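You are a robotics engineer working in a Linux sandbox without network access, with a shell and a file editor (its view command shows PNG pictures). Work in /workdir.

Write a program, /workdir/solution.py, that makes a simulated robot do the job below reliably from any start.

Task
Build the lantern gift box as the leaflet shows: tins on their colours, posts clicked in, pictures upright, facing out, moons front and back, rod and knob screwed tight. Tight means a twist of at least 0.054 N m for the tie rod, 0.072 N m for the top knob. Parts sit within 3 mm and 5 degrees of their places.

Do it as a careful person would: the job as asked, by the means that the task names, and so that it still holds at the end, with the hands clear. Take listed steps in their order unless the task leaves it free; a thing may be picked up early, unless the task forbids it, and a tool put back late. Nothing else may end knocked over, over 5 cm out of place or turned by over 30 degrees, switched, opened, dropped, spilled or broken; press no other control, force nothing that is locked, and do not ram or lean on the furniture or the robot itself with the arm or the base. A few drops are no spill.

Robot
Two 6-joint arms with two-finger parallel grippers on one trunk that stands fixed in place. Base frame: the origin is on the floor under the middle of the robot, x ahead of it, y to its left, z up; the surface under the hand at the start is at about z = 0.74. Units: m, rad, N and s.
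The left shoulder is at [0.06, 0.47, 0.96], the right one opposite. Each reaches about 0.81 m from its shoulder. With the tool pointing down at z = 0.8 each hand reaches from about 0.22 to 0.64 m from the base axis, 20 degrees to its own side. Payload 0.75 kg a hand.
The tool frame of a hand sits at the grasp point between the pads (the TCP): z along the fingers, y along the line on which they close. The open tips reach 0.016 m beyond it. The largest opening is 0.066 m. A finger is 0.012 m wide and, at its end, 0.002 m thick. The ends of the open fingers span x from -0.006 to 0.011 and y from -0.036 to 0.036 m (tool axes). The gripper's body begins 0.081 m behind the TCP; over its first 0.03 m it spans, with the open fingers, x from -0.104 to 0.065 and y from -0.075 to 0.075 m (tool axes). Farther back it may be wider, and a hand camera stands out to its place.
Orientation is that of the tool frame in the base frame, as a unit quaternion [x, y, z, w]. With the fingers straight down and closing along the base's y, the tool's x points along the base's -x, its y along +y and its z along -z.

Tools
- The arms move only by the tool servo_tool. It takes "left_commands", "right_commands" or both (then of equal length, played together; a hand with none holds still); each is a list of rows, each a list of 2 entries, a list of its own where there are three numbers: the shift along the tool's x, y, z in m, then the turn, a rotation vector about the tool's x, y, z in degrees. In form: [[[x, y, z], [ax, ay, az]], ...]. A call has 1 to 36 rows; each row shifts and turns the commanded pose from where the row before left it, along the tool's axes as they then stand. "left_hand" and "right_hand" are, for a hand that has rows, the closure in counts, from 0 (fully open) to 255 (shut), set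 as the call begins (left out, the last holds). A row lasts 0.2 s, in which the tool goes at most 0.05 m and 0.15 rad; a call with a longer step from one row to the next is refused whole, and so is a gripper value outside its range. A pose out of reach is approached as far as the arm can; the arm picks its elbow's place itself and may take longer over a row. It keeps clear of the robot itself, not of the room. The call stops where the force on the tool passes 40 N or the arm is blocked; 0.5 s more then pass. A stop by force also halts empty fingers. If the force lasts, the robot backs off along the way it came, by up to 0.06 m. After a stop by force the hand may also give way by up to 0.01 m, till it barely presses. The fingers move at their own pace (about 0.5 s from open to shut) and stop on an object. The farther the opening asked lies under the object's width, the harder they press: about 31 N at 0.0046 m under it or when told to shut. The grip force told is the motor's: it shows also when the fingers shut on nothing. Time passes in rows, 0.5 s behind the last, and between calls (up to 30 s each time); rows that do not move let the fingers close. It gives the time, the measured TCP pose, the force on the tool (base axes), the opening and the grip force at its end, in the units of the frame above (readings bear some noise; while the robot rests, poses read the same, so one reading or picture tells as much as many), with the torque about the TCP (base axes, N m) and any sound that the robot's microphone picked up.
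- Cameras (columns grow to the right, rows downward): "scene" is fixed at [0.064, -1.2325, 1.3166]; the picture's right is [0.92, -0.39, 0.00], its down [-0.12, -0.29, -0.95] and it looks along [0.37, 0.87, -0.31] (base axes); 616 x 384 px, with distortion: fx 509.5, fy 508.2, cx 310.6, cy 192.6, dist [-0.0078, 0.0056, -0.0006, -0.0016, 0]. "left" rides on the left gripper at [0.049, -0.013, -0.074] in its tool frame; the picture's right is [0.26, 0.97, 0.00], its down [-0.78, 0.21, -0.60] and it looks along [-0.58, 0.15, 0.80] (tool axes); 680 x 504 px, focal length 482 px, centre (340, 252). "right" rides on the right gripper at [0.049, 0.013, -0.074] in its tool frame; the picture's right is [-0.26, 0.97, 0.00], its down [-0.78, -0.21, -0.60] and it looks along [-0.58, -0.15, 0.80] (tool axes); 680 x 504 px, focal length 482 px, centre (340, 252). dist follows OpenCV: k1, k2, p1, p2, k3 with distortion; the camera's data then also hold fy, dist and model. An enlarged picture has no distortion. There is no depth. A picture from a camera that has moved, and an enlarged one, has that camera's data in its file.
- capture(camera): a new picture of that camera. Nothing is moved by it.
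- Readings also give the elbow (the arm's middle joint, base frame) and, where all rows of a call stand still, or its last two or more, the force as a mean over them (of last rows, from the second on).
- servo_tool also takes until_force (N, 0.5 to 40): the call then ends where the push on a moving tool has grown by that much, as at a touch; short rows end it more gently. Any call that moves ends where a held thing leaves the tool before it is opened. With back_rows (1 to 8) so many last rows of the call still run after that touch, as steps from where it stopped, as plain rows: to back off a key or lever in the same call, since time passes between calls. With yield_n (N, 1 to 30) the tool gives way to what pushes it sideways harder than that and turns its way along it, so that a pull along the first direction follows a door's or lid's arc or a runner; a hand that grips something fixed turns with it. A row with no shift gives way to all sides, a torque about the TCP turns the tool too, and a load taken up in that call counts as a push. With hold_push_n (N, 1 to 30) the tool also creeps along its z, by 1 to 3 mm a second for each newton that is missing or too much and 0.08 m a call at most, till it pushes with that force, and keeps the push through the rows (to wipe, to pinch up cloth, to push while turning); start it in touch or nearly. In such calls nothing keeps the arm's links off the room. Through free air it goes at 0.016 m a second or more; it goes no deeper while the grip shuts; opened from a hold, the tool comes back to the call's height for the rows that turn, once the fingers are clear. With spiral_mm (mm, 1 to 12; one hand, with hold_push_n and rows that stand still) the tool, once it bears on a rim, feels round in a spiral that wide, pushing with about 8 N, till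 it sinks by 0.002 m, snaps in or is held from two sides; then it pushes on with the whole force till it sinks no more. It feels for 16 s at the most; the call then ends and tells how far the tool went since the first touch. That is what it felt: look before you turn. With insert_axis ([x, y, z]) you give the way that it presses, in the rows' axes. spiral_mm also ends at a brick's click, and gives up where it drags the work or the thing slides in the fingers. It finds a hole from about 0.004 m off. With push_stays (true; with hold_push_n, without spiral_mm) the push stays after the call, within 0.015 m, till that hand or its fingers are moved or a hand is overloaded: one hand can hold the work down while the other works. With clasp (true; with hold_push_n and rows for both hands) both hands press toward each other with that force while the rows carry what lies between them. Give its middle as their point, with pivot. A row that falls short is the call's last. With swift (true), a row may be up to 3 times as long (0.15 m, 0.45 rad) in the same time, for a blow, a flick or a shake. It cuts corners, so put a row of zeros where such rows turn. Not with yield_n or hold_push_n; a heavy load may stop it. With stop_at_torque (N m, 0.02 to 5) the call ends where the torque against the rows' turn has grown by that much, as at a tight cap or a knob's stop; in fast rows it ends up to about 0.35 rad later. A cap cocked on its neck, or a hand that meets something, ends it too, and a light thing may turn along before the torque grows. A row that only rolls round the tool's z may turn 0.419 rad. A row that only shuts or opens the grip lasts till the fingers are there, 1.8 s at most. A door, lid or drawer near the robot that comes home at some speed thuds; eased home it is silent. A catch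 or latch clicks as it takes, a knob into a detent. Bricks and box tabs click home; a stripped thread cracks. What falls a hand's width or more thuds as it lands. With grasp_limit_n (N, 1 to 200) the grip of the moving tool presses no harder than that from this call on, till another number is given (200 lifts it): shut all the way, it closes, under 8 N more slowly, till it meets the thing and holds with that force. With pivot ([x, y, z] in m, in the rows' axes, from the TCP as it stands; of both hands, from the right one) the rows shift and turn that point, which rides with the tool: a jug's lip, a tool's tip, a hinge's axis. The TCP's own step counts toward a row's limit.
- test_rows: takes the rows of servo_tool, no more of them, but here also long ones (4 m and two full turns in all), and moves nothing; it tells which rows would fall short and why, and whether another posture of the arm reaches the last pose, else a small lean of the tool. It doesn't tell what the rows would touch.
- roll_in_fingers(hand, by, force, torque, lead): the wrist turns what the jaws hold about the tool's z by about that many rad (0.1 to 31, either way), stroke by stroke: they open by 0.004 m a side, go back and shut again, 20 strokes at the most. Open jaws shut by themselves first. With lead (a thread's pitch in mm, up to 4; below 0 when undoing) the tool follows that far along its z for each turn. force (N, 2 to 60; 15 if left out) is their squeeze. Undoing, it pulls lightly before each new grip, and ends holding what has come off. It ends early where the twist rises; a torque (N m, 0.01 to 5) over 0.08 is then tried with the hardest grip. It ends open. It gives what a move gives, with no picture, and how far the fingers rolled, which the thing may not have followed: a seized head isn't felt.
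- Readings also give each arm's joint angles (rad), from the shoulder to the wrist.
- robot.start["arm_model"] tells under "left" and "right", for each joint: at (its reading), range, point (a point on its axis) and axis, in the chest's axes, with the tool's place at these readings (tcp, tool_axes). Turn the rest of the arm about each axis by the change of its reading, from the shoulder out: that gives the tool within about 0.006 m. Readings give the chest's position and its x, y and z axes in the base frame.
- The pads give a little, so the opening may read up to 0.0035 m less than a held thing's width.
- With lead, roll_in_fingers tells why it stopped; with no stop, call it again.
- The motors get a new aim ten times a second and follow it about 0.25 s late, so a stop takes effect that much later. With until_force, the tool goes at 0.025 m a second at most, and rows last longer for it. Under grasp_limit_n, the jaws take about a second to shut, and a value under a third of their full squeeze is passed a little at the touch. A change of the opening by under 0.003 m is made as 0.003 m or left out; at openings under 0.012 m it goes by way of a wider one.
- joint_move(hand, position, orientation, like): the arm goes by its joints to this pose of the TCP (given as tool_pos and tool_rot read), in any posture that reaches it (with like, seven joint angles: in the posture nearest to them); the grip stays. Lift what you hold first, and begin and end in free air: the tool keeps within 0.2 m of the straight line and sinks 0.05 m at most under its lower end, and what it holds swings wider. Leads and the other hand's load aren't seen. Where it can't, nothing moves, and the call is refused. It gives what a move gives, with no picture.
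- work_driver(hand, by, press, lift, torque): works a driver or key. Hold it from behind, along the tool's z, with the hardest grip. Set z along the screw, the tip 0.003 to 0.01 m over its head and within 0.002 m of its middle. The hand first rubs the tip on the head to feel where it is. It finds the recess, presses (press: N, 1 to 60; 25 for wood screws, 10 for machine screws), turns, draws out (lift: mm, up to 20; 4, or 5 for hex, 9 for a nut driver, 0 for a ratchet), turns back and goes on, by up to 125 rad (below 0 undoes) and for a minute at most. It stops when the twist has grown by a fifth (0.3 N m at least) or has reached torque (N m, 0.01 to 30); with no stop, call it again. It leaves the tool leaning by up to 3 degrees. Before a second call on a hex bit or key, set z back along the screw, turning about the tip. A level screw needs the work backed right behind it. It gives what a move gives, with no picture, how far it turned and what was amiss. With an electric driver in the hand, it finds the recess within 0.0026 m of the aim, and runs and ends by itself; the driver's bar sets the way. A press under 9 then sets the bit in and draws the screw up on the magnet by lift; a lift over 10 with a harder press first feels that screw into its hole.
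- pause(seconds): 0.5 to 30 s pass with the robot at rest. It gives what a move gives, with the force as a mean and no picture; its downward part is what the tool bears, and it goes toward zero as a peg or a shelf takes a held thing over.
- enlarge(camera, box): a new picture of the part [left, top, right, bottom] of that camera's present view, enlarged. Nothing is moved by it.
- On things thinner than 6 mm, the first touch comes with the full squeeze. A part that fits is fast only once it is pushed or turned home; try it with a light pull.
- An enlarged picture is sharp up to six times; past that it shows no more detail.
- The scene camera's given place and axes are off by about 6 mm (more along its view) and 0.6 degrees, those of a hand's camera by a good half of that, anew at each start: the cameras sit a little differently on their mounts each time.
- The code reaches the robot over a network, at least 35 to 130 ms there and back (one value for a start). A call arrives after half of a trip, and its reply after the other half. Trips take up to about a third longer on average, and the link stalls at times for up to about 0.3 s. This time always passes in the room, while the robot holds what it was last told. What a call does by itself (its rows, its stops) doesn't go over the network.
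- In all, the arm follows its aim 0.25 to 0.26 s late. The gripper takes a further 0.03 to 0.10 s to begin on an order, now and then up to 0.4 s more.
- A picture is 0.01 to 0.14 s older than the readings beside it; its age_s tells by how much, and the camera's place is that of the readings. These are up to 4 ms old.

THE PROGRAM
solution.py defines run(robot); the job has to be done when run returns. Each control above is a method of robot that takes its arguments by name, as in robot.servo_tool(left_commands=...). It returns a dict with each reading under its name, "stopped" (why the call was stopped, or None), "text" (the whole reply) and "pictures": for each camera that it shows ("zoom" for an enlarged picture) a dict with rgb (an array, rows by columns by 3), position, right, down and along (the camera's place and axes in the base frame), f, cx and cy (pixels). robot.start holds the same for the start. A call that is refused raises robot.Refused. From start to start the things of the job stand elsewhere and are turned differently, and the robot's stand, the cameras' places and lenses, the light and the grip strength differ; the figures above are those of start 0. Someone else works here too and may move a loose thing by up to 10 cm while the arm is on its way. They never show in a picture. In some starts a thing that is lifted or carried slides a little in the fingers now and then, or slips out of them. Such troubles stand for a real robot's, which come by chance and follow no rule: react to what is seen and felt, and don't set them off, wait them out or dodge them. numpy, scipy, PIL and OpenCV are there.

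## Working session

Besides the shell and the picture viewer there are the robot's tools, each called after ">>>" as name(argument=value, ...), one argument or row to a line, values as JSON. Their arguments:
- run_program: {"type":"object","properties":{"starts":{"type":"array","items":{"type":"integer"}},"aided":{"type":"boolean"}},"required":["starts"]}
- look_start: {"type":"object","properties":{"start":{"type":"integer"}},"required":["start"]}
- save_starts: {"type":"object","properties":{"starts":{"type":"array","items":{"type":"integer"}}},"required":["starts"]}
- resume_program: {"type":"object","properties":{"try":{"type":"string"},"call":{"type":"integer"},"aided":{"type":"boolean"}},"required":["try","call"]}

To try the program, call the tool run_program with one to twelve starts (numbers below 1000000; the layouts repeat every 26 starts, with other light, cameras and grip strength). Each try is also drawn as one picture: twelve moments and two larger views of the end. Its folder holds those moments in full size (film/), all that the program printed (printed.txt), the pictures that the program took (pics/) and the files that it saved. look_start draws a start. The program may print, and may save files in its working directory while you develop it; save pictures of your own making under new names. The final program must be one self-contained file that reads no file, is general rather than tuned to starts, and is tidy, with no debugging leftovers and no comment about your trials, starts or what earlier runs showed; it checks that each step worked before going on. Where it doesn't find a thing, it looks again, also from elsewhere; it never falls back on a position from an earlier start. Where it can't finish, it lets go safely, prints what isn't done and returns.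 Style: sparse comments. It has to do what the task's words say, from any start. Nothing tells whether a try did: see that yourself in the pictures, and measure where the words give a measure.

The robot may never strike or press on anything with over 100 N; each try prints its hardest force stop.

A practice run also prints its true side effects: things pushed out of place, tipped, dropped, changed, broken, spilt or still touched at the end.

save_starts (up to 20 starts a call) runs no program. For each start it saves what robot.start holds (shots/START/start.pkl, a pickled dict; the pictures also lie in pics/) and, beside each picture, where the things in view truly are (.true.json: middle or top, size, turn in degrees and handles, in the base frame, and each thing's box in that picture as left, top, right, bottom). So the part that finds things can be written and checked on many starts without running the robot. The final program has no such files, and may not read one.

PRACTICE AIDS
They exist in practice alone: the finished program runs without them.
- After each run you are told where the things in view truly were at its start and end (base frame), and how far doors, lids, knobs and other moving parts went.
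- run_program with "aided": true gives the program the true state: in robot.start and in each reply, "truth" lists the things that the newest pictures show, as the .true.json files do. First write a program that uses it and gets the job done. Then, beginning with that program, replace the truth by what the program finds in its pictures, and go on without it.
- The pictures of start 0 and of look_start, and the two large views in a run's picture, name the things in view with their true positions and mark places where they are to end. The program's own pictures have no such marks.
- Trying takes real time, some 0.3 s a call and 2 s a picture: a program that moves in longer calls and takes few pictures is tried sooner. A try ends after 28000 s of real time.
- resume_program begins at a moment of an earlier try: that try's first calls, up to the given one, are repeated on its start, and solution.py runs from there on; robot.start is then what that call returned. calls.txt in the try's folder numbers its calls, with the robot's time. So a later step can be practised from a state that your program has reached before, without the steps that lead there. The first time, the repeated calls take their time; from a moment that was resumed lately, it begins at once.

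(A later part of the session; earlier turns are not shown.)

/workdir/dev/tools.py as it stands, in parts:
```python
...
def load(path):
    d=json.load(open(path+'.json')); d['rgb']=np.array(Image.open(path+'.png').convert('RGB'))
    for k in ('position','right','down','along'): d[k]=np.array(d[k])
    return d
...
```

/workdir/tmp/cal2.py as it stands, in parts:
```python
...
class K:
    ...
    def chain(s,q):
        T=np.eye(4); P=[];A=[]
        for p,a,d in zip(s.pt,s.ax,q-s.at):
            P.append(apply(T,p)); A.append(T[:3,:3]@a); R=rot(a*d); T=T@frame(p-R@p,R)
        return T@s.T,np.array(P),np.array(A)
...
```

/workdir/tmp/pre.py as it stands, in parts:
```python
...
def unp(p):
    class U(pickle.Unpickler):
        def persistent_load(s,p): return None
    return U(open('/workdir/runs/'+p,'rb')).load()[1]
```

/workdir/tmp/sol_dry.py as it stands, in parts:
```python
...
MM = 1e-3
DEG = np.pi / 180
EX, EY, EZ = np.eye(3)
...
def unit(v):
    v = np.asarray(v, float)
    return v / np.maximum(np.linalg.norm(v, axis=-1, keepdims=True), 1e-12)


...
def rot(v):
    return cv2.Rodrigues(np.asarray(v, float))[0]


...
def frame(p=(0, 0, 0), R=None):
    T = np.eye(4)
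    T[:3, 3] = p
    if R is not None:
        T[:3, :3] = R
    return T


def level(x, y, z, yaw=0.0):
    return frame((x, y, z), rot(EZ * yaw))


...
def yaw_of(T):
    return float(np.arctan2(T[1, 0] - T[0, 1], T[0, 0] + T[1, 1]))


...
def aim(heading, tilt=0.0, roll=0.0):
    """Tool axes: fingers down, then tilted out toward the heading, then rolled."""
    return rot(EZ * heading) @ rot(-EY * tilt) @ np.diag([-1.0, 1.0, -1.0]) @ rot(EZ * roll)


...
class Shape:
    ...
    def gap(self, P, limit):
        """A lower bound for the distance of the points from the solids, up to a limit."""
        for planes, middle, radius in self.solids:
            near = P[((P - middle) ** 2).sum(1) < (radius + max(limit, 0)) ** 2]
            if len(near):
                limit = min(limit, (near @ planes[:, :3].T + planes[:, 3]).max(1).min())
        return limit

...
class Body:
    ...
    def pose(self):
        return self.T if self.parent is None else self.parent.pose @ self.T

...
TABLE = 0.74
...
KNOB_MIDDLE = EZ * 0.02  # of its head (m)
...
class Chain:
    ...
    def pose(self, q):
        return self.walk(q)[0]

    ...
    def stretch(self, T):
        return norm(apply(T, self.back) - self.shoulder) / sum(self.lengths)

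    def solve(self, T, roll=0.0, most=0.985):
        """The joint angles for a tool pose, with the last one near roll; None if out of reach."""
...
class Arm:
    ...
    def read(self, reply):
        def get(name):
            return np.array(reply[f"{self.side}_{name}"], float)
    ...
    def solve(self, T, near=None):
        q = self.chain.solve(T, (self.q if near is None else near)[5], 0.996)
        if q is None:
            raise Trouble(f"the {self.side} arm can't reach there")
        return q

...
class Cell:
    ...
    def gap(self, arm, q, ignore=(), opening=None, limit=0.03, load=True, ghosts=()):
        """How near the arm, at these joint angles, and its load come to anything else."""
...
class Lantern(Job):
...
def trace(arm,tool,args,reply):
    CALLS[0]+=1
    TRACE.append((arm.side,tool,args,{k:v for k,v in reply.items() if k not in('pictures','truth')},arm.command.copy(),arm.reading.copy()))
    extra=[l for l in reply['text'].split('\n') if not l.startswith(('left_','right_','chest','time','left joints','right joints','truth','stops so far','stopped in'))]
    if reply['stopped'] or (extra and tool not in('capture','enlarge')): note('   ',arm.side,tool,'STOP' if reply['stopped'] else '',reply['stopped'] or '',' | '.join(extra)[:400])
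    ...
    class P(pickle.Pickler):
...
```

```bash
cd /workdir && cat tmp/lg.sh tmp/sum.sh tmp/tr.py tmp/pre.py dev/dry.py; ls runs | tail -12; for s in 33 34 38 48 36 43; do echo == $s; grep -h -E "grip |lifted|inspect|gripped" runs/046_start$s/log.txt | tail -22 | grep -E "grip |lifted|inspect" | cut -c1-170; done
```

```text
#!/bin/bash
# usage: lg.sh RUN [grep -v pattern]   (RUN: 040 or 040_start1)
f=/workdir/runs/$1/log.txt; [ -f $f ] || f=$(ls /workdir/runs/$1*/log.txt | head -1)
sed -E 's/(\.[0-9]{3})[0-9]+/\1/g; s/  +/ /g' $f | grep -vE "${2:-^$}" | cut -c1-${W:-170}
#!/bin/bash
# usage: sum.sh RUNNO [tail lines]
for d in /workdir/runs/$1_start*; do b=$(basename $d); echo "== $b"; W=${W:-210} /workdir/tmp/lg.sh $b | grep -E "STOP|thud|crack|bench|RETRY|LOST|END|pressed|reach|Error|Trouble|Missing|NoView|Refused|STEP" | grep -v "raise " | awk '/STEP/{s=$0;next}{if(s){print s;s=""};print}' | tail -${2:-12}; done
import pickle,sys,numpy as np
np.set_printoptions(precision=3,suppress=True,linewidth=200)
T=pickle.load(open(f'/workdir/runs/{sys.argv[1]}/trace.pkl','rb'))
a=int(sys.argv[2]); b=int(sys.argv[3]) if len(sys.argv)>3 else None
for t in T[a:b]:
    r=t[3]; s=t[0]; print(s[0],len(t[2].get(s+'_commands',[])),r['time'],r[s+'_tool_pos'],r[s+'_opening'],r[s+'_wrist_force'],r[s+'_torque'],t[5].round(2),(t[4]-t[5]).round(3),'STOP' if r['stopped'] else '')
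import runpy,sys,os
os.chdir('/workdir/tmp')
g=runpy.run_path('/workdir/solution.py'); globals().update(g)
import builtins; builtins.CLASSES=g
def unp(p):
    class U(pickle.Unpickler):
        def persistent_load(s,p): return None
    return U(open('/workdir/runs/'+p,'rb')).load()[1]
# kinematic dry run: python dev/dry.py LAYOUT...
import sys,os,glob,json,pickle,time,traceback
os.environ['OMP_NUM_THREADS']=os.environ['OPENBLAS_NUM_THREADS']='1'
os.makedirs('/workdir/tmp/dry%d'%os.getpid(),exist_ok=True); os.chdir('/workdir/tmp/dry%d'%os.getpid())
exec(compile(open(os.environ.get('SOL','/workdir/solution.py')).read(),'/workdir/solution.py','exec'))
class Mock:
    class Refused(Exception): pass
    def __init__(s,n):
        s.start=pickle.load(open(f'/workdir/shots/{n}/start.pkl','rb')); s.n=n
        s.chain={k:Chain(s.start,k) for k in('left','right')}
        s.q={k:np.array(s.start[k+'_joint angles'])[JOINTS] for k in s.chain}
        s.open={k:.066 for k in s.chain}; s.time=0; s.width=0.02
        T={}
        for f in glob.glob(f'/workdir/shots/{n}/pics/*.true.json'):
            d=json.load(open(f)); d=d if isinstance(d,list) else d.get('things',d)
            for t in d: T[(t['name'],tuple(t['centre']))]=t
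        s.start['truth']=list(T.values())
    def servo_tool(s,**a):
        for k in s.chain:
            if k+'_commands' in a:
                T=s.chain[k].pose(s.q[k])
                for d,r in a[k+'_commands']:
                    T=T@frame(d,rot(np.array(r)*DEG)); c=s.chain[k]
                    lim=c.limits; c.limits=lim+[-.2,.2]; q=c.solve(T,s.q[k][5],1.0); c.limits=lim
                    if q is not None: s.q[k]=q
                s.time+=.2*len(a[k+'_commands'])+.5
            if k+'_hand' in a: s.open[k]=(1-a[k+'_hand']/255)*.066 or s.width
        r={'stopped':None,'text':'heard: snap'}
        for k,c in s.chain.items():
            T=c.pose(s.q[k]); q7=np.zeros(7); q7[JOINTS]=s.q[k]
            r.update({k+'_tool_pos':T[:3,3],k+'_tool_rot':Rotation.from_matrix(T[:3,:3]).as_quat(),k+'_joint angles':q7,k+'_wrist_force':np.zeros(3),k+'_torque':np.zeros(3),k+'_opening':s.open[k]})
        return r
FRICTION*=1e-3
Arm.strain=lambda s,f,at:np.linalg.solve(s.chain.jacobian(s.q,at),np.r_[f*[1e-4,1e-4,5e-4],0,0,0])
save=snap=lambda *a:None
Arm.capture=lambda s,keep=False:None
Kit.confirm=lambda s,*a,**k:True
Cell.watch=Job.inspect=Cell.measure_mount=lambda s,*a,**k:None
Cell.sight=lambda s,*a,**k:True
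Calibration.solve=lambda s:None
_take=Job.take
def take(s,arm,part,*a,**k):
    arm.robot.width={'tin':.0385,'post':.017,'rod':.011,'panel':.002,'large roof':.0434,'small roof':.031,'knob':.027}[part.name]
    return _take(s,arm,part,*a,**k)
Job.take=take
def screw(s,arm,goal,width,*a):
    arm.load.parent,arm.load.T,arm.load=s.base,goal,None; arm.grip(width+.02)
    arm.roll(-2.7-arm.wound); arm.roll(2.7-arm.wound)
Job.screw=screw
def layout(job,robot):
    g=lambda n:truths(robot,n)
    b=g('lantern base')[0]; job.base.T=level(*b['centre'][:2],.742,b['yaw']*DEG)
    posts=np.array([t['centre'] for t in g('corner post')]+[g('tie rod')[0]['centre']]); yaw=(g('tie rod')[0]['yaw']+90)*DEG
    c=np.array(g('tie rod')[0]['centre'])-rot(EZ*yaw)@(0,.104,0)
    job.rack.T=level(c[0],c[1],.74,yaw)
    for r in job.roofs:
        b=g(r.name)[0]; r.T=level(*b['centre'][:2],.749,b['yaw']*DEG)
    job.things=[job.base,job.rack,job.rod]+job.tins+job.posts+job.panels+job.roofs
    job.tins=job.tins[::-1]; job.moons=[job.panels[1],job.panels[3]]
    w=np.array(square(WELL,DECK-WELL_DEPTH))*MM; job.wells=w[[3,2,1,0]]; job.front=unit((job.wells[0]+job.wells[1])*[1,1,0])
    rng=np.random.default_rng(robot.n)
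    job.knob.T=frame((job.roofs[0].place[0]-.14,job.roofs[0].place[1]-.11,.749))
def survey(job):
    robot=job.left.robot; layout(job,robot); keep=job.things
    job.discover=lambda arm,body,targets,stances,region,azimuths,hidden=():(job.look(arm,middle_of(region,.05),(azimuths[0],azimuths[0]+15,azimuths[0]-15),(.42,.37),(0,10,20),hidden),layout(job,robot))[0]
    job.sort_colours=lambda *a:[0,1,2,3]; job.orient_base=lambda:None
    job.rest(job.right); job.rest(job.left)
    job.survey_base(); layout(job,robot)
Lantern.survey=survey
Kit.find_roofs=lambda s,r:next(s.tray_views())
Kit.find_knob=lambda s:s.things.append(s.knob)
if __name__=='__main__':
  for n in map(int,sys.argv[1:]):
    r=Mock(n); t=time.time(); job=Lantern(r)
    try: job.build(); print(n,'ok',job.done,round(r.time),round(time.time()-t),flush=True)
    except Exception as e:
        print(n,'FAIL',job.done,repr(e),[f'{f.name}:{f.lineno}' for f in traceback.extract_tb(e.__traceback__)][-5:],flush=True)
045_start33
045_start34
045_start36
045_start38
045_start43
045_start48
046_start33
046_start34
046_start36
046_start38
046_start43
046_start48
== 33
[430]    grip 20 25 0
[430]    lifted 1.7 [ 1.3 -0.2 -4.8]
[433]    inspect panel 1.7 (69, 0.9583333333333334) [-1.26 -0.01 -1.58  0.03  0.1  -0.07] [0.27 0.27 0.92 0.1  0.41 0.18]
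[442]    inspect panel 1.7 (64, 0.9411764705882353) [-0.33  0.02 -1.55 -0.13 -0.22  0.08] [0.37 0.26 0.77 0.11 0.41 0.22]
[478]    grip 40 45 0
[478]    lifted 1.7 [ 0.5  0.3 -4.5]
[481]    inspect panel 1.7 (63, 1.0) [ 0.42  0.02 -0.42 -0.04 -0.42  0.02] [2.95 0.27 2.95 0.11 1.1  0.23]
[491]    inspect panel 1.7 (63, 0.984375) [ 0.75  0.02 -1.6   0.08 -0.22  0.01] [3.67 0.27 2.09 0.1  1.45 0.23]
[522]    grip 40 45 0
[522]    lifted 1.7 [-8.8  0.7 -2. ]
[525]    inspect panel 1.7 (53, 0.8153846153846154) [ 0.47 -0.01 -0.46  0.04 -0.66  0.05] [2.95 0.27 2.95 0.12 1.11 0.24]
[533]    inspect panel 1.7 (64, 1.0) [ 0.8   0.01 -1.7   0.11 -0.24  0.02] [3.66 0.27 2.09 0.1  1.4  0.23]
[566]    grip 40 45 18
[566]    lifted 6.5 [-1.4 -0.2 -5.4]
[569]    inspect panel 2.0 (39, 0.6190476190476191) [ 1.82 -0.05 -1.84  0.34 -1.82  0.06] [2.95 0.27 2.94 0.15 2.71 0.23]
== 34
[415]    grip 20 25 0
[415]    lifted 2.0 [-1.1 -0.1 -5.3]
[418]    inspect panel 2.0 (87, 0.8787878787878788) [ 1.46  0.15  0.16 -0.35  1.26 -0.03] [0.54 0.26 1.22 0.11 0.61 0.19]
[428]    inspect panel 2.0 (93, 0.9029126213592233) [-0.23  0.11  0.48 -0.39  1.43 -0.02] [3.72 0.25 2.45 0.11 1.89 0.25]
[463]    grip 40 35 0
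[463]    lifted 2.0 [-1.   0.3 -4.1]
[466]    inspect panel 2.0 (94, 1.0) [-0.23 -0.09  0.84  0.    0.29  0.15] [0.83 0.22 1.17 0.08 0.41 0.14]
[474]    inspect panel 2.0 (77, 0.8850574712643678) [-0.18 -0.08 -0.39  0.    0.11  0.15] [0.49 0.25 0.66 0.14 0.13 0.27]
[526]    grip 40 25 15
[526]    lifted 2.3 [-3.  -0.3 -2.9]
[529]    inspect panel 2.0 (72, 0.6728971962616822) [-1.47  0.04  3.95 -0.68  2.65 -0.23] [1.07 0.25 1.51 0.1  1.08 0.19]
== 38
[478]    grip 40 35 0
[478]    lifted 2.0 [-0.2  0.1 -3.6]
[481]    inspect panel 2.0 (67, 0.8701298701298701) [-0.92  0.   -1.08  0.05  0.17 -0.09] [0.78 0.26 1.27 0.09 0.62 0.18]
[489]    inspect panel 2.0 (71, 1.0) [ 0.25  0.02 -0.53  0.01 -0.23 -0.01] [3.69 0.26 2.28 0.1  1.59 0.22]
[520]    grip 40 45 6
[520]    lifted 2.0 [ 0.  -0.2 -4.7]
[523]    inspect panel 2.0 (71, 1.0) [-0.76 -0.02  0.76 -0.05 -0.8   0.  ] [3.02 0.26 3.02 0.1  1.21 0.22]
[531]    inspect panel 2.0 (75, 1.0) [-1.8  -0.01  1.18 -0.13  0.07 -0.08] [0.53 0.25 0.97 0.1  0.44 0.21]
[605]    grip 40 25 21
[605]    lifted 3.8 [-2.1  0.  -3.8]
[608]    inspect panel 1.7999999999999998 (46, 0.5476190476190477) [-0.33 -0.09  1.97  0.11  0.47 -0.08] [0.8  0.26 1.38 0.1  1.   0.22]
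== 48
[480]    grip 20 45 0
[480]    lifted 1.7999999999999998 [ 0.5 -0.3 -4.1]
[483]    inspect panel 1.7999999999999998 (51, 0.7183098591549296) [-0.08 -0.   -0.38  0.02  0.23 -0.  ] [0.71 0.26 1.   0.13 0.97 0.25]
[494]    inspect panel 1.7999999999999998 (73, 1.0) [ 0.67  0.05 -1.42  0.   -0.3  -0.02] [3.67 0.27 2.12 0.1  1.37 0.22]
[523]    grip 40 45 3
[523]    lifted 1.7999999999999998 [ 3.8 -1.4 -4.6]
[526]    inspect panel 1.7999999999999998 (75, 1.0) [ 0.93  0.04 -0.93 -0.12 -1.09  0.1 ] [2.95 0.27 2.96 0.11 1.03 0.23]
[534]    inspect panel 1.7999999999999998 (75, 1.0) [-0.01  0.05 -0.76 -0.12  0.17  0.05] [0.37 0.25 0.6  0.12 0.21 0.23]
[594]    grip 40 25 21
[594]    lifted 9.0 [ 1.6 -0.6 -4.7]
== 36
[397]    grip 20 25 0
[397]    lifted 1.7999999999999998 [-0.2  0.5 -4.1]
[400]    inspect panel 1.7999999999999998 (74, 0.8604651162790697) [-0.37  0.02 -1.73 -0.06  0.27 -0.08] [0.29 0.27 0.79 0.1  0.35 0.18]
[411]    inspect panel 1.7999999999999998 (79, 1.0) [ 0.39  0.   -0.84  0.08 -0.32 -0.01] [3.66 0.27 2.05 0.1  1.18 0.21]
[442]    grip 40 35 0
[442]    lifted 1.7999999999999998 [ 2.6 -0.2 -3.4]
[445]    inspect panel 1.7999999999999998 (81, 1.0) [-0.    0.07 -2.06 -0.07  0.09 -0.17] [0.6  0.27 0.97 0.09 0.38 0.13]
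[456]    inspect panel 1.7999999999999998 (82, 1.0) [-0.13  0.03 -0.21 -0.12  0.   -0.03] [0.39 0.25 0.71 0.1  0.33 0.21]
[504]    grip 40 25 15
[504]    lifted 2.4 [ 0.4  0.5 -3.5]
[507]    inspect panel 1.7999999999999998 (91, 0.9680851063829787) [ 1.17  0.04 -1.52 -0.05  0.09 -0.01] [0.49 0.26 0.95 0.09 0.39 0.15]
[516]    inspect panel 1.7999999999999998 (75, 0.9146341463414634) [ 0.4   0.01 -0.74 -0.02 -0.2  -0.02] [2.12 0.27 1.31 0.12 0.57 0.25]
[574]    grip 40 35 18
[574]    lifted 5.8999999999999995 [-0.7 -0.2 -5.5]
[577]    inspect panel 1.7999999999999998 (83, 0.9880952380952381) [-0.66 -0.01  1.53 -0.07  0.34 -0.18] [0.62 0.27 1.02 0.09 0.41 0.13]
[587]    inspect panel 1.7999999999999998 (78, 0.9629629629629629) [ 0.09  0.03 -0.18 -0.05 -0.14 -0.05] [3.66 0.27 2.07 0.1  1.2  0.21]
== 43
[423]    inspect panel 2.0999999999999996 (87, 0.9886363636363636) [ 0.79 -0.01 -1.71  0.19  0.32  0.04] [3.68 0.27 2.08 0.1  1.19 0.21]
[470]    grip 20 35 0
[470]    lifted 2.0999999999999996 [ 0.5 -0.6 -4.5]
[473]    inspect panel 2.0999999999999996 (96, 1.0) [-0.11 -0.04 -1.17  0.09  0.42 -0.06] [0.48 0.25 0.85 0.09 0.31 0.15]
[482]    inspect panel 2.0999999999999996 (75, 0.8620689655172413) [-0.41 -0.06  1.08 -0.02  0.45  0.11] [0.52 0.25 0.7  0.12 0.33 0.2 ]
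[519]    grip 20 25 15
[519]    lifted 2.3 [10.6 -1.3 -1.4]
[522]    inspect panel 2.0999999999999996 (91, 0.91) [-0.35 -0.09 -0.3   0.15 -0.11 -0.03] [0.34 0.26 0.91 0.09 0.35 0.16]
[533]    inspect panel 2.0999999999999996 (92, 0.92) [-1.59 -0.06 -1.51  0.05  0.33 -0.02] [0.34 0.26 0.86 0.1  0.33 0.15]
[569]    grip 40 35 18
[569]    lifted 2.3 [ 9.7 -2.3 -2. ]
[572]    inspect panel 2.0999999999999996 (97, 1.0) [-1.39 -0.04 -1.85  0.16 -0.19 -0.09] [0.69 0.26 1.08 0.09 0.39 0.11]
[583]    inspect panel 2.0999999999999996 (87, 0.9354838709677419) [ 0.98 -0.03 -2.12  0.31  0.14  0.05] [3.67 0.27 2.08 0.1  1.19 0.21]
```

```bash
cd /workdir && sed -n '/STEP 17/,$p' runs/046_start43/log.txt | grep -v -E "settle|viewpoint" | cut -c1-220
```

```text
[675] STEP 17 the top knob
 [ 0.24 -0.32  1.03]]
 [ 0.22 -0.25  1.03]]
[679]    candidate knob 0.85 [ 0.47 -0.38  0.76] 180
 [ 0.33 -0.3   0.9 ]]
 [ 0.33 -0.47  0.9 ]]
[683]    candidate knob 0.98 [ 0.47 -0.38  0.76] 180
[683]    knob 135 0.7336956521739131 [ 0.46 -0.38  0.76] [-0.99 -0.16  0.01] [135, 131, 79, 46, 45, 44, 43, 40, 39, 36, 36, 33, 30]
[683]    choose knob (201, 7.0, 1) pick z [-0.01 -0.   -1.  ] at [-9.  0. 20.]
[686]    confirm knob (92, 0.6764705882352942) [-0.93  0.11 -0.31  0.08 -0.    0.  ]
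[690]    gripped 26.9 [-0.1  -0.68 -0.22  0.22  0.18 -0.15]
 [ 0.22 -0.26  0.89]]
 [ 0.27 -0.42  0.89]]
[702]    candidate knob 0.99 [ 0.36 -0.3   0.74] 0
[702]    knob 127 0.675531914893617 [ 0.36 -0.3   0.75] [-0.8  -0.6   0.02] [127, 122, 79, 46, 46, 46, 44, 44, 43, 41, 35, 32, 31]
[702]    choose knob (201, 7.0, 1) pick z [-0.01 -0.01 -1.  ] at [-9.  0. 20.]
[705]    confirm knob (92, 0.6764705882352942) [-1.   -0.    0.1   0.07  0.   -0.  ]
[709]    gripped 26.9 [ 1.04 -0.59  0.43  0.23  0.08 -0.11]
 [ 0.22 -0.26  0.89]]
 [ 0.27 -0.42  0.89]]
[721]    candidate knob 0.98 [ 0.37 -0.3   0.74] 0
[721]    knob 142 0.7845303867403315 [ 0.36 -0.3   0.75] [-0.8  -0.6   0.01] [142, 136, 49, 48, 48, 45, 44, 37, 36, 35, 29, 29, 26]
[721]    choose knob (201, 7.0, 1) pick z [-0.01 -0.01 -1.  ] at [-9.  0. 20.]
[724]    confirm knob (82, 0.6119402985074627) [-1.21  0.1   0.14  0.07 -0.1   0.  ]
[727]    gripped 26.9 [-0.4  -0.51  0.27  0.16 -0.21 -0.04]
 [ 0.22 -0.26  0.89]]
 [ 0.27 -0.42  0.89]]
[738]    candidate knob 0.99 [ 0.36 -0.3   0.74] 0
[738]    knob 152 0.7916666666666666 [ 0.36 -0.3   0.75] [-0.79 -0.61 -0.01] [154, 152, 51, 48, 42, 41, 41, 40, 39, 39, 35, 33, 27]
[738]    choose knob (201, 7.0, 1) pick z [ 0.01  0.01 -1.  ] at [-9.  0. 20.]
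[741]    confirm knob (83, 0.5724137931034483) [-1.34  0.1   0.16  0.06 -0.06  0.  ]
[744]    gripped 26.9 [ 1.37  0.09  0.72 -0.05  0.39  0.01]
 [ 0.22 -0.26  0.89]]
 [ 0.27 -0.42  0.89]]
[756]    candidate knob 1.0 [ 0.36 -0.3   0.74] 0
[756]    knob 147 0.7538461538461538 [ 0.36 -0.3   0.75] [-0.81 -0.59 -0.  ] [147, 144, 51, 42, 42, 41, 35, 34, 33, 30, 28, 27, 25]
[756] CRASH Traceback (most recent call last):
  File "solution.py", line 2010, in run
    try: f(robot)
         ~^^^^^^^
  File "solution.py", line 1975, in run
    Lantern(robot).build()
    ~~~~~~~~~~~~~~~~~~~~^^
  File "solution.py", line 1968, in build
    step()
    ~~~~^^
  File "solution.py", line 1923, in place_knob
    raise Trouble("the knob won't stand")
<run_path>.Trouble: the knob won't stand

[756] END real 756 [546.  80.] cpu 92
```

```bash
cd /workdir && cat > tmp/k1.py <<'E'
exec(open('/workdir/tmp/pre.py').read())
job=unp('046_start43/step17.pkl'); arm=job.right; knob=job.knob
job.things=[b for b in job.things if b is not knob]+[knob]; knob.parent=None
def grip(tilt, roll):
    R = aim(0, tilt * DEG, roll)
    return frame(KNOB_MIDDLE - 0.009 * R[:, 2], R)
for tilt,roll in ((52,0),(45,0),(40,np.pi),(45,np.pi),(52,np.pi)):
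    G=grip(tilt,roll)
    print('grip',tilt,roll)
    for y in (-.27,-.35):
        row=[]
        for yaw in range(0,360,30):
            q=arm.chain.solve(level(.31,y,TABLE,yaw*DEG)@G,0.,.98)
            row.append('   .' if q is None else '%4.0f'%(job.gap(arm,q,[knob]+job.left.bodies,.056,.03,False)/MM))
        print(' put',y,''.join(row))
    for x,y in ((.36,-.3),(.42,-.3),(.47,-.38),(.3,-.3)):
        row=[]
        for yaw in range(0,360,30):
            ax=rot(EZ*yaw*DEG)@EX; side=unit(np.cross(EZ,ax)); R=np.c_[np.cross(side,ax),side,ax]
            knob.T=frame(np.array([x,y,TABLE+.0144])-R@KNOB_MIDDLE,R)
            q=arm.chain.solve(knob.T@G,0.,.98)
            row.append('   .' if q is None else '%4.0f'%(job.gap(arm,q,job.left.bodies,.056,.03,False)/MM))
        print(' pick',x,y,''.join(row), (knob.T@G)[:3,2])
E
python tmp/k1.py
```

```text
grip 52 0
 put -0.27    .   .   .  10  10  10  10   .   .  -8  -3 -10
 put -0.35    .   .   .  10  10  10   .   .  10  10  10   .
 pick 0.36 -0.3    9   9   9   9   9   9   .   .   .   9   9   9 [-0.53  0.31 -0.79]
 pick 0.42 -0.3    9   9   9   9   9   9   .   .   9   9   9   9 [-0.53  0.31 -0.79]
 pick 0.47 -0.38    9   9   9   9   9   9   .   .   9   9   9   9 [-0.53  0.31 -0.79]
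 pick 0.3 -0.3    9   9   9   9   9 -37   .   .   .   9   9   9 [-0.53  0.31 -0.79]
grip 45 0
 put -0.27    .   .   .  11  11  11  11   .   .  -3   0   3
 put -0.35    .   .   .  11  11  11   .   .  11  11  11   3
 pick 0.36 -0.3    7   7   7   3   7   7   .   .   .   7   7   7 [-0.61  0.35 -0.71]
 pick 0.42 -0.3    7   7   7   7   7   7   .   .   7   7   7   7 [-0.61  0.35 -0.71]
 pick 0.47 -0.38    .   7   7   7   7   7   .   .   7   7   7   7 [-0.61  0.35 -0.71]
 pick 0.3 -0.3    7   7   7   7   7 -47   .   .   .   7   7   7 [-0.61  0.35 -0.71]
grip 40 3.141592653589793
 put -0.27  -37   .   .  15  15  15  15  15  10  -2   3 -31
 put -0.35    .   .   .  15  15  15  15  15  15  15  15 -31
 pick 0.36 -0.3    5   .   5   1   5   5   .   .   .   5   5   5 [-0.66  0.38 -0.64]
 pick 0.42 -0.3    5   .   5   5   5   5   .   .   .   5   5   5 [-0.66  0.38 -0.64]
 pick 0.47 -0.38    .   .   5   5   5   5   .   .   5   5   5   5 [-0.66  0.38 -0.64]
 pick 0.3 -0.3    5   .   .   5   5 -14   .   .   .   .   5   5 [-0.66  0.38 -0.64]
grip 45 3.141592653589793
 put -0.27  -46   .   .  13  13  13  13  13   5  -3   0 -40
 put -0.35    .   .   .  13  13  13  13  13  13  13  13 -40
 pick 0.36 -0.3    5   .   5   3   5   5   .   .   .   5   5   5 [-0.61  0.35 -0.71]
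 pick 0.42 -0.3    5   .   5   5   5   5   .   .   5   5   5   5 [-0.61  0.35 -0.71]
 pick 0.47 -0.38    .   5   5   5   5   5   .   .   5   5   5   5 [-0.61  0.35 -0.71]
 pick 0.3 -0.3    5   .   .   5   5  -7   .   .   .   5   5   5 [-0.61  0.35 -0.71]
grip 52 3.141592653589793
 put -0.27  -54   .   .  -4  -4  -4  -4  -4  -4  -5  -4 -42
 put -0.35    .   .   .  -4  -4  -4  -4  -4  -4  -4  -4 -42
 pick 0.36 -0.3    5   .   5   5   5   5   .   .   .   5   5   5 [-0.53  0.31 -0.79]
 pick 0.42 -0.3    5   .   5   5   5   5   .   .   5   5   5   5 [-0.53  0.31 -0.79]
 pick 0.47 -0.38    .   5   5   5   5   5   .   .   5   5   5   5 [-0.53  0.31 -0.79]
 pick 0.3 -0.3    5   .   5   5   5   5   .   .   .   5   5   5 [-0.53  0.31 -0.79]
```

```bash
cd /workdir && cat > tmp/p1.py <<'E'
exec(open('/workdir/tmp/pre.py').read())
for run,step,call in (('046_start33',14,566),('046_start34',13,526),('046_start38',13,605),('046_start48',13,594),('046_start36',14,574),('046_start43',14,569)):
    job=unp(f'{run}/step{step}.pkl'); arm=job.left
    T=pickle.load(open(f'/workdir/runs/{run}/trace.pkl','rb'))
    # index of light grip
    idx=[i for i,t in enumerate(T) if t[2].get('grasp_limit_n')==10]
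    p=[p for p in job.panels if p.parent is job.rack]
    print(run,[ (x.place*1000).round() for x in p], round(yaw_of(job.rack.T)/DEG,1))
    i=idx[-1] if run[-2:] in('33','36','43','34','38','48') else idx[0]
    for t in T[i-2:i+4]:
        r=t[3]; P=arm.chain.pose(t[5]+arm.offsets); C=arm.chain.pose(t[4]+arm.offsets)
        print('  ',(P[:3,3]*1000).round(1),'cmd',(C[:3,3]*1000).round(1),P[:3,2],r['left_opening'],r['left_grasp_force'],r['left_wrist_force'],round(arm.chain.stretch(P),3),t[5].round(2))
E
python tmp/p1.py; ls runs/046_start48 | head -5; ls runs/046_start48/pics | tail -5; ls runs/046_start48/*.jpg | tail -4
```

```text
046_start33 [array([665., 100., 752.])] 3.4
   [660.8 140.3 869.8] cmd [656.7 163.9 906.7] [ 0.25 -0.69 -0.67] 0.0398 0.0 [-14.1, 4.9, 1.3] 0.964 [ 0.34  1.04  0.73  0.81  0.91 -1.63]
   [662.8 140.3 870.2] cmd [661.3 134.7 870.1] [ 0.26 -0.69 -0.67] 0.0398 0.2 [-0.6, 1.5, 1.5] 0.964 [ 0.34  1.04  0.73  0.81  0.9  -1.63]
   [660.8 138.7 870. ] cmd [662.6 134.3 871.3] [ 0.26 -0.7  -0.67] 0.0082 13.7 [-8.7, 2.9, 2.8] 0.964 [ 0.34  1.04  0.73  0.81  0.91 -1.63]
   [655.3 135.7 885.9] cmd [662.6 134.3 871.3] [ 0.24 -0.69 -0.68] 0.0065 7.4 [-1.4, -0.2, -5.4] 0.967 [ 0.35  1.01  0.71  0.78  0.95 -1.57]
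   [655.4 135.6 886.8] cmd [662.7 133.6 913.6] [ 0.24 -0.69 -0.68] 0.0041 0.4 [1.3, -0.2, -4.4] 0.967 [ 0.35  1.01  0.71  0.78  0.95 -1.57]
   [305.1 324.1 894.7] cmd [662.7 133.6 913.6] [ 0.06 -0.71 -0.7 ] 0.002 32.7 [-0.2, 1.3, 10.4] 0.404 [ 0.02 -0.07  2.5   1.08  0.92 -2.29]
046_start34 [array([661., 174., 750.]), array([668., 310., 750.])] -3.0
   [668.8 348.3 868.3] cmd [675.4 337.4 871.6] [ 0.21 -0.43 -0.88] 0.0398 0.0 [-3.1, -0.2, -3.1] 0.949 [ 0.04  0.91  0.83  0.49  1.2  -1.75]
   [670.5 349.5 870.6] cmd [676.5 343.2 874.4] [ 0.21 -0.43 -0.88] 0.0398 0.0 [-1.3, 0.2, -2.9] 0.95 [ 0.04  0.91  0.82  0.49  1.2  -1.75]
   [671.4 350.4 872.7] cmd [678.  344.7 875.7] [ 0.22 -0.43 -0.87] 0.007 10.7 [8.0, 0.1, 0.1] 0.951 [ 0.04  0.91  0.82  0.49  1.2  -1.75]
   [672.6 350.4 901.9] cmd [678.  344.7 875.7] [ 0.22 -0.43 -0.87] 0.0023 10.6 [-3.0, -0.3, -2.9] 0.96 [ 0.04  0.89  0.76  0.47  1.27 -1.71]
   [673.5 350.2 902.5] cmd [678.5 344.7 908.1] [ 0.22 -0.44 -0.87] 0.002 31.4 [8.5, -0.1, -1.9] 0.96 [ 0.04  0.89  0.76  0.47  1.27 -1.72]
   [299.3 314.7 892.5] cmd [678.5 344.7 908.1] [ 0.03 -0.43 -0.9 ] 0.002 32.0 [0.5, 2.3, 11.8] 0.442 [ 0.28 -0.15  2.42  0.61  0.82 -1.68]
046_start38 [array([690.,  96., 750.]), array([685., 232., 751.])] 2.2
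   [682.7 268.7 868.3] cmd [683.7 266.8 885.4] [ 0.34 -0.41 -0.85] 0.0399 0.1 [12.1, -4.0, -1.8] 0.945 [ 0.22  0.91  0.85  0.36  1.   -1.56]
   [683.4 271.7 869.1] cmd [683.  271.7 885.3] [ 0.34 -0.41 -0.85] 0.0399 0.0 [13.0, -3.6, -2.1] 0.945 [ 0.22  0.91  0.86  0.37  1.   -1.56]
   [681.4 272.4 869.2] cmd [683.7 275.6 886.9] [ 0.33 -0.41 -0.85] 0.0092 14.5 [4.2, -1.4, 0.0] 0.945 [ 0.22  0.91  0.85  0.36  1.01 -1.56]
   [682.  271.5 894.8] cmd [683.7 275.6 886.9] [ 0.32 -0.41 -0.85] 0.0038 9.7 [-2.1, 0.0, -3.8] 0.956 [ 0.22  0.9   0.79  0.35  1.09 -1.53]
   [683.1 271.1 896.5] cmd [684.4 275.4 918.9] [ 0.33 -0.41 -0.85] 0.0034 29.0 [9.9, -2.3, -2.7] 0.956 [ 0.22  0.9   0.79  0.35  1.08 -1.53]
   [304.1 316.6 883.7] cmd [684.4 275.4 918.9] [-0.18 -0.37 -0.91] 0.0018 29.5 [1.4, -0.3, 5.6] 0.51 [ 0.29  0.01  2.26  0.45  1.05 -2.1 ]
046_start48 [array([684., 127., 751.]), array([686., 263., 751.])] -0.7
   [685.4 303.4 872.7] cmd [678.  317.6 909.3] [ 0.32 -0.42 -0.85] 0.0398 0.2 [-13.4, 2.6, 1.1] 0.945 [ 0.16  0.91  0.85  0.42  1.01 -1.71]
   [686.3 301.6 869.9] cmd [688.2 296.4 870.3] [ 0.32 -0.43 -0.85] 0.0398 0.0 [-13.0, 2.6, 0.9] 0.946 [ 0.16  0.92  0.84  0.41  1.01 -1.71]
   [686.5 301.4 869.8] cmd [688.9 295.5 867.7] [ 0.32 -0.42 -0.85] 0.0104 13.3 [-4.4, 1.2, 2.5] 0.948 [ 0.16  0.92  0.83  0.41  1.02 -1.7 ]
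   [683.1 300.4 884.3] cmd [688.9 295.5 867.7] [ 0.3  -0.42 -0.86] 0.009 7.8 [1.6, -0.6, -4.7] 0.953 [ 0.16  0.91  0.8   0.4   1.08 -1.67]
   [683.2 300.5 884.9] cmd [690.7 295.3 909.7] [ 0.3  -0.42 -0.85] 0.009 7.6 [1.9, -1.2, -4.2] 0.953 [ 0.16  0.91  0.8   0.4   1.08 -1.67]
   [677.3 305.4 987.7] cmd [690.7 295.3 909.7] [ 0.31 -0.42 -0.85] 0.0 25.4 [11.7, -1.7, 2.4] 0.98 [ 0.15  0.85  0.58  0.35  1.33 -1.55]
046_start36 [array([672., 194., 751.])] 0.4
   [671.4 235.3 873.1] cmd [670.8 250.8 912.7] [ 0.27 -0.57 -0.78] 0.0398 0.1 [-13.7, 3.9, -0.5] 0.95 [ 0.24  0.94  0.83  0.57  1.02 -1.67]
   [672.9 234.5 869.6] cmd [673.5 225.4 866.9] [ 0.26 -0.57 -0.78] 0.0398 0.2 [-14.8, 3.5, -0.1] 0.955 [ 0.24  0.96  0.8   0.56  1.04 -1.65]
   [673.2 233.1 870.1] cmd [673.6 224.2 863.5] [ 0.26 -0.57 -0.78] 0.0075 13.4 [-3.7, 1.4, 2.4] 0.957 [ 0.24  0.97  0.79  0.56  1.04 -1.64]
   [668.5 230.3 882.3] cmd [673.6 224.2 863.5] [ 0.23 -0.56 -0.79] 0.0059 7.8 [-0.7, -0.2, -5.5] 0.962 [ 0.25  0.96  0.74  0.53  1.11 -1.6 ]
   [671.1 228.8 890.6] cmd [675.6 224.1 902. ] [ 0.25 -0.57 -0.79] 0.002 33.0 [10.9, -1.7, -2.8] 0.962 [ 0.25  0.95  0.75  0.54  1.09 -1.6 ]
   [303.4 317.3 891.3] cmd [675.6 224.1 902. ] [ 0.03 -0.58 -0.81] 0.0018 32.7 [1.3, -1.2, 3.0] 0.425 [ 0.18 -0.11  2.46  0.8   0.86 -2.  ]
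046_start43 [array([659., 180., 753.])] -2.2
   [660.2 221.9 869.5] cmd [657.5 219.7 876.9] [ 0.23 -0.58 -0.78] 0.04 0.1 [13.8, -1.8, -1.7] 0.946 [ 0.24  0.94  0.85  0.63  1.02 -1.69]
   [659.4 220.9 869.9] cmd [655.1 214.5 875.8] [ 0.23 -0.58 -0.78] 0.04 0.1 [2.6, -0.5, -3.0] 0.946 [ 0.24  0.94  0.85  0.63  1.03 -1.69]
   [658.2 219.9 871. ] cmd [656.  212.5 879.9] [ 0.22 -0.59 -0.78] 0.008 11.0 [4.0, 0.6, -0.5] 0.947 [ 0.24  0.94  0.85  0.63  1.04 -1.69]
   [656.5 216.1 898.3] cmd [656.  212.5 879.9] [ 0.22 -0.59 -0.78] 0.0023 9.6 [9.7, -2.3, -2.0] 0.952 [ 0.25  0.91  0.81  0.61  1.09 -1.64]
   [657.5 216.8 898.1] cmd [655.1 212.8 909. ] [ 0.22 -0.58 -0.78] 0.0021 20.7 [8.9, -2.3, -2.7] 0.952 [ 0.25  0.91  0.81  0.61  1.08 -1.64]
   [294.4 316.7 874.6] cmd [655.1 212.8 909. ] [ 0.01 -0.59 -0.81] 0.0021 20.7 [1.4, -1.3, 2.0] 0.408 [ 0.16 -0.06  2.5   0.9   0.83 -2.08]
calls.txt
film
film.png
log.txt
pics
635_right.png
636_left.json
636_left.png
642_left.json
642_left.png
runs/046_start48/s0573_96_watch.jpg
runs/046_start48/s0581_97_watch.jpg
runs/046_start48/s0581_98_watch.jpg
runs/046_start48/s0587_99_take.jpg
```

```bash
cd /workdir && for d in runs/04[3-6]*; do [ -f $d/log.txt ] || continue; echo "== $d"; grep -E "  roof |confirm (base|large|small|knob)" $d/log.txt | sed -E 's/(\.[0-9]{3})[0-9]+/\1/g' | cut -c1-130 | head -12; done 2>&1 | grep -v "^$" | head -70; ls runs/046_start36; cat runs/046_start36/printed.txt | head
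```

```text
== runs/043_start27
[37]    roof large roof (410, 0.942) [ 0.63 -0.25  0.75] -0.330 [-0.17  0.42]
[37]    roof small roof (168, 0.613) [ 0.59 -0.29  0.75] -0.320 [0.14 0.25]
== runs/043_start28
[35]    roof large roof (432, 0.966) [ 0.65 -0.24  0.75] 0.422 [-0. -0.]
[35]    roof small roof (376, 0.822) [ 0.45 -0.25  0.75] 6.475 [-0.02  0.02]
[658]    roof large roof (401, 0.932) [ 0.65 -0.24  0.75] 0.343 [-0.09  0.12]
[661]    confirm large roof (243, 0.815) [ 0.41 -0.19 -0.05  0.22 -0.05  0.08]
[696]    roof small roof (356, 0.789) [ 0.45 -0.25  0.75] 6.453 [-0.08  0.22]
[699]    confirm small roof (243, 0.855) [ 0.22 -0.25  0.62  0.14 -0.11  0.03]
[732]    confirm knob (63, 0.611) [ 0.49  0.74  0.23  0.15  0.01 -0.  ]
[751]    confirm knob (81, 0.801) [ 0.03  0.01 -0.37 -0.02  0.14  0.  ]
== runs/044_start29
[35]    roof large roof (451, 0.937) [ 0.62 -0.24  0.75] 0.887 [0.  0.4]
[35]    roof small roof (330, 0.877) [ 0.45 -0.2   0.75] 0.891 [0.17 0.36]
== runs/044_start32
[37]    roof large roof (438, 0.969) [ 0.64 -0.35  0.75] -0.732 [-0.07  0.15]
[37]    roof small roof (513, 0.876) [ 0.43 -0.32  0.75] 26.058 [-0.05  0.14]
== runs/044_start40
[35]    roof large roof (433, 0.919) [ 0.63 -0.37  0.75] 85.145 [0.32 0.12]
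[35]    roof small roof (409, 0.855) [ 0.46 -0.31  0.75] 85.130 [0.18 0.06]
== runs/044_start49
== runs/045_start33
[35]    roof large roof (481, 0.944) [ 0.63 -0.36  0.75] 6.185 [-0.06  0.04]
[35]    roof small roof (444, 0.858) [ 0.45 -0.34  0.75] 6.138 [-0.17  0.13]
== runs/045_start34
[35]    roof large roof (457, 0.923) [ 0.61 -0.27  0.75] 79.512 [-0.07  0.38]
[35]    roof small roof (268, 0.809) [ 0.45 -0.2   0.75] 79.584 [0.29 0.38]
== runs/045_start36
[35]    roof large roof (439, 0.979) [ 0.65 -0.24  0.75] 0.389 [-0.1   0.18]
[35]    roof small roof (314, 0.803) [ 0.43 -0.17  0.75] 6.446 [0.07 0.13]
== runs/045_start38
[35]    roof large roof (408, 0.877) [ 0.6  -0.4   0.75] -1.729 [-0.23  0.07]
[35]    roof small roof (434, 0.797) [ 0.43 -0.3   0.75] 8.217 [-0.13 -0.15]
== runs/045_start43
[39]    roof large roof (413, 0.923) [ 0.64 -0.24  0.75] 0.040 [-0.03 -0.02]
[39]    roof small roof (339, 0.775) [ 0.43 -0.19  0.75] 87.101 [ 0.12 -0.34]
== runs/045_start48
[35]    roof large roof (374, 0.811) [ 0.62 -0.37  0.75] 77.535 [-0.09  0.46]
[35]    roof small roof (391, 0.760) [ 0.43 -0.3   0.75] 82.986 [-0.02  0.29]
== runs/046_start33
[35]    roof large roof (489, 0.978) [ 0.63 -0.36  0.75] 6.075 [-0.02  0.06]
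[35]    roof small roof (441, 0.857) [ 0.45 -0.33  0.75] 6.106 [-0.04  0.05]
[38]    confirm base (469, 0.993) [-0.02  0.16  0.17 -0.05  0.13 -0.03]
== runs/046_start34
[35]    roof large roof (446, 0.921) [ 0.61 -0.27  0.75] 79.605 [-0.13  0.3 ]
[35]    roof small roof (262, 0.798) [ 0.45 -0.19  0.75] 79.679 [0.25 0.26]
[38]    confirm base (425, 0.981) [-0.    0.59  0.1  -0.01  0.01  0.04]
== runs/046_start36
[37]    roof large roof (437, 0.982) [ 0.65 -0.24  0.75] 0.421 [-0.05  0.16]
[37]    roof small roof (308, 0.795) [ 0.43 -0.17  0.75] 6.397 [-0.13  0.05]
[40]    confirm base (406, 0.995) [-0.3   0.46  0.23 -0.01  0.06 -0.07]
[615]    roof large roof (417, 0.939) [ 0.65 -0.24  0.75] 0.330 [-0.13  0.08]
[618]    confirm large roof (219, 0.832) [-1.79 -0.28  0.68  0.32  0.1  -0.05]
[654]    roof small roof (258, 0.722) [ 0.43 -0.17  0.75] 6.201 [0.03 0.29]
[657]    confirm small roof (263, 0.856) [-0.33  0.1   0.23 -0.   -0.13  0.14]
[694]    confirm knob (99, 0.838) [-0.82  0.16  0.52  0.02  0.28 -0.  ]
== runs/046_start38
[35]    roof large roof (421, 0.888) [ 0.6  -0.4   0.75] -1.720 [-0.09  0.17]
[35]    roof small roof (458, 0.852) [ 0.43 -0.3   0.75] 8.169 [-0.08  0.01]
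[38]    confirm base (436, 0.975) [ 0.1  -0.45  0.14 -0.08  0.05 -0.03]
[61]    confirm base (458, 0.984) [ 0.69 -0.75  1.4   0.11 -0.1  -0.08]
== runs/046_start43
[37]    roof large roof (436, 0.962) [ 0.64 -0.24  0.75] -0.002 [-0.03  0.08]
[37]    roof small roof (363, 0.797) [ 0.43 -0.19  0.75] 86.878 [-0.1   0.16]
[40]    confirm base (409, 0.985) [-0.47 -0.19 -0.04 -0.05  0.07 -0.04]
[611]    roof large roof (447, 0.973) [ 0.64 -0.24  0.75] 0.100 [ 0.02 -0.11]
[614]    confirm large roof (224, 0.783) [-1.21 -0.03  1.41 -0.16  0.16 -0.11]
[647]    roof small roof (367, 0.826) [ 0.42 -0.19  0.75] -2.902 [ 0.26 -0.09]
[650]    confirm small roof (251, 0.865) [ 0.17  0.15  0.78 -0.27  0.14 -0.05]
calls.txt
film
film.png
log.txt
pics
printed.txt
s0003_1_sight.jpg
s0005_2_sight.jpg
s0007_3_sight.jpg
s0009_4_sight.jpg
s0011_5_sight.jpg
s0018_6_sight.jpg
s0020_7_sight.jpg
s0022_8_sight.jpg
s0024_9_sight.jpg
s0026_10_sight.jpg
s0030_11_sight.jpg
s0032_12_sight.jpg
s0037_13_roof.jpg
s0037_14_roof.jpg
s0037_15_roof.jpg
s0037_16_roof.jpg
s0040_17_take.jpg
s0057_18_sight.jpg
s0059_19_sight.jpg
s0062_20_sight.jpg
s0064_21_sight.jpg
s0067_22_take.jpg
s0076_23_watch.jpg
s0076_24_watch.jpg
s0086_25_watch.jpg
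s0086_26_watch.jpg
s0092_27_take.jpg
s0105_28_watch.jpg
s0105_29_watch.jpg
s0115_30_watch.jpg
s0115_31_watch.jpg
s0121_32_take.jpg
s0130_33_watch.jpg
s0130_34_watch.jpg
s0138_35_watch.jpg
s0138_36_watch.jpg
s0144_37_take.jpg
s0156_38_watch.jpg
s0156_39_watch.jpg
s0165_40_watch.jpg
s0165_41_watch.jpg
s0171_42_take.jpg
s0184_43_watch.jpg
s0184_44_watch.jpg
s0199_45_take.jpg
s0209_46_watch.jpg
s0209_47_watch.jpg
s0224_48_take.jpg
s0238_49_watch.jpg
s0238_50_watch.jpg
s0254_51_take.jpg
s0262_52_watch.jpg
s0262_53_watch.jpg
s0276_54_take.jpg
s0289_55_watch.jpg
s0289_56_watch.jpg
s0294_57_watch.jpg
s0294_58_watch.jpg
s0300_59_watch.jpg
s0300_60_watch.jpg
s0390_61_take.jpg
s0400_62_inspect.jpg
s0411_63_inspect.jpg
s0416_64_watch.jpg
s0416_65_watch.jpg
s0422_66_watch.jpg
s0422_67_watch.jpg
s0430_68_watch.jpg
s0430_69_watch.jpg
s0436_70_take.jpg
s0445_71_inspect.jpg
s0456_72_inspect.jpg
s0462_73_watch.jpg
s0462_74_watch.jpg
s0472_75_watch.jpg
s0472_76_watch.jpg
s0476_77_watch.jpg
s0476_78_watch.jpg
s0484_79_watch.jpg
s0484_80_watch.jpg
s0492_81_watch.jpg
s0492_82_watch.jpg
s0498_83_take.jpg
s0507_84_inspect.jpg
s0516_85_inspect.jpg
s0520_86_watch.jpg
s0520_87_watch.jpg
s0531_88_watch.jpg
s0531_89_watch.jpg
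s0539_90_watch.jpg
s0539_91_watch.jpg
s0543_92_watch.jpg
s0543_93_watch.jpg
s0553_94_watch.jpg
s0553_95_watch.jpg
s0561_96_watch.jpg
s0561_97_watch.jpg
s0567_98_take.jpg
s0577_99_inspect.jpg
s0587_100_inspect.jpg
s0591_101_watch.jpg
s0591_102_watch.jpg
s0600_103_watch.jpg
s0600_104_watch.jpg
s0608_105_watch.jpg
s0608_106_watch.jpg
s0615_107_roof.jpg
s0615_108_roof.jpg
s0618_109_take.jpg
s0632_110_watch.jpg
s0632_111_watch.jpg
s0643_112_watch.jpg
s0643_113_watch.jpg
s0647_114_watch.jpg
s0647_115_watch.jpg
s0654_116_roof.jpg
s0654_117_roof.jpg
s0657_118_take.jpg
s0667_119_watch.jpg
s0667_120_watch.jpg
s0676_121_watch.jpg
s0676_122_watch.jpg
s0680_123_watch.jpg
s0680_124_watch.jpg
s0691_125_knob.jpg
s0691_126_knob.jpg
s0694_127_take.jpg
s0706_128_watch.jpg
s0706_129_watch.jpg
s0714_130_watch.jpg
s0714_131_watch.jpg
solution.py
step1.pkl
step10.pkl
step11.pkl
step12.pkl
step13.pkl
step14.pkl
step15.pkl
step16.pkl
step17.pkl
step18.pkl
step2.pkl
step3.pkl
step4.pkl
step5.pkl
step6.pkl
step7.pkl
step8.pkl
step9.pkl
trace.pkl
```

```bash
cd /workdir && python - <<'E'
import glob,json,collections
c=collections.Counter()
for f in glob.glob('shots/*/pics/*.true.json'):
    d=json.load(open(f)); d=d if isinstance(d,list) else d.get('things',d)
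    for t in d: c[t['name']]+=1
print(c)
E
cat runs/044_start29/calls.txt | sed -n '108,120p' | cut -c1-200; python tmp/tr.py 044_start29 88 104 | cut -c1-150; grep -n "left the" -B6 runs/044_start29/log.txt | cut -c1-250
```

```text
Counter({'tea tin': 312, 'corner post': 312, 'moon panel': 156, 'blossom panel': 156, 'lantern base': 78, 'large roof': 78, 'small roof': 78, 'tie rod': 78})
108 194.1 s capture
109 195.4 s servo_tool
110 196.6 s servo_tool
111 197.7 s servo_tool
112 199.5 s servo_tool
113 200.7 s servo_tool
114 202.0 s servo_tool
115 203.6 s servo_tool
116 207.2 s servo_tool
117 215.7 s servo_tool
111-[105]    choose tin (9, 7.0, 68) pick z [ 0.07 -0.04 -1.  ] at [ 0.  0. 72.]
112-[108]    confirm tin (102, 0.8031496062992126) [ 0.33 -0.1   0.91  0.09 -0.04  0.  ]
113-[111]       settle 3 [2.48 0.47 1.32] [-0.13 -0.51  0.2 ]
114-[113]       settle 1 [-1.08 -0.62 -0.16] [-0.08  0.18 -0.02]
115-[114]    gripped 38.4 [ 0.04  0.04  0.05 -0.    0.01 -0.  ]
116-[115]    lean toward [0.03 1.   0.  ]
117:[117]     left servo_tool STOP stopped in row 17 (left hand): the held thing left the tool; the commanded pose is now the measured one heard: thud
```

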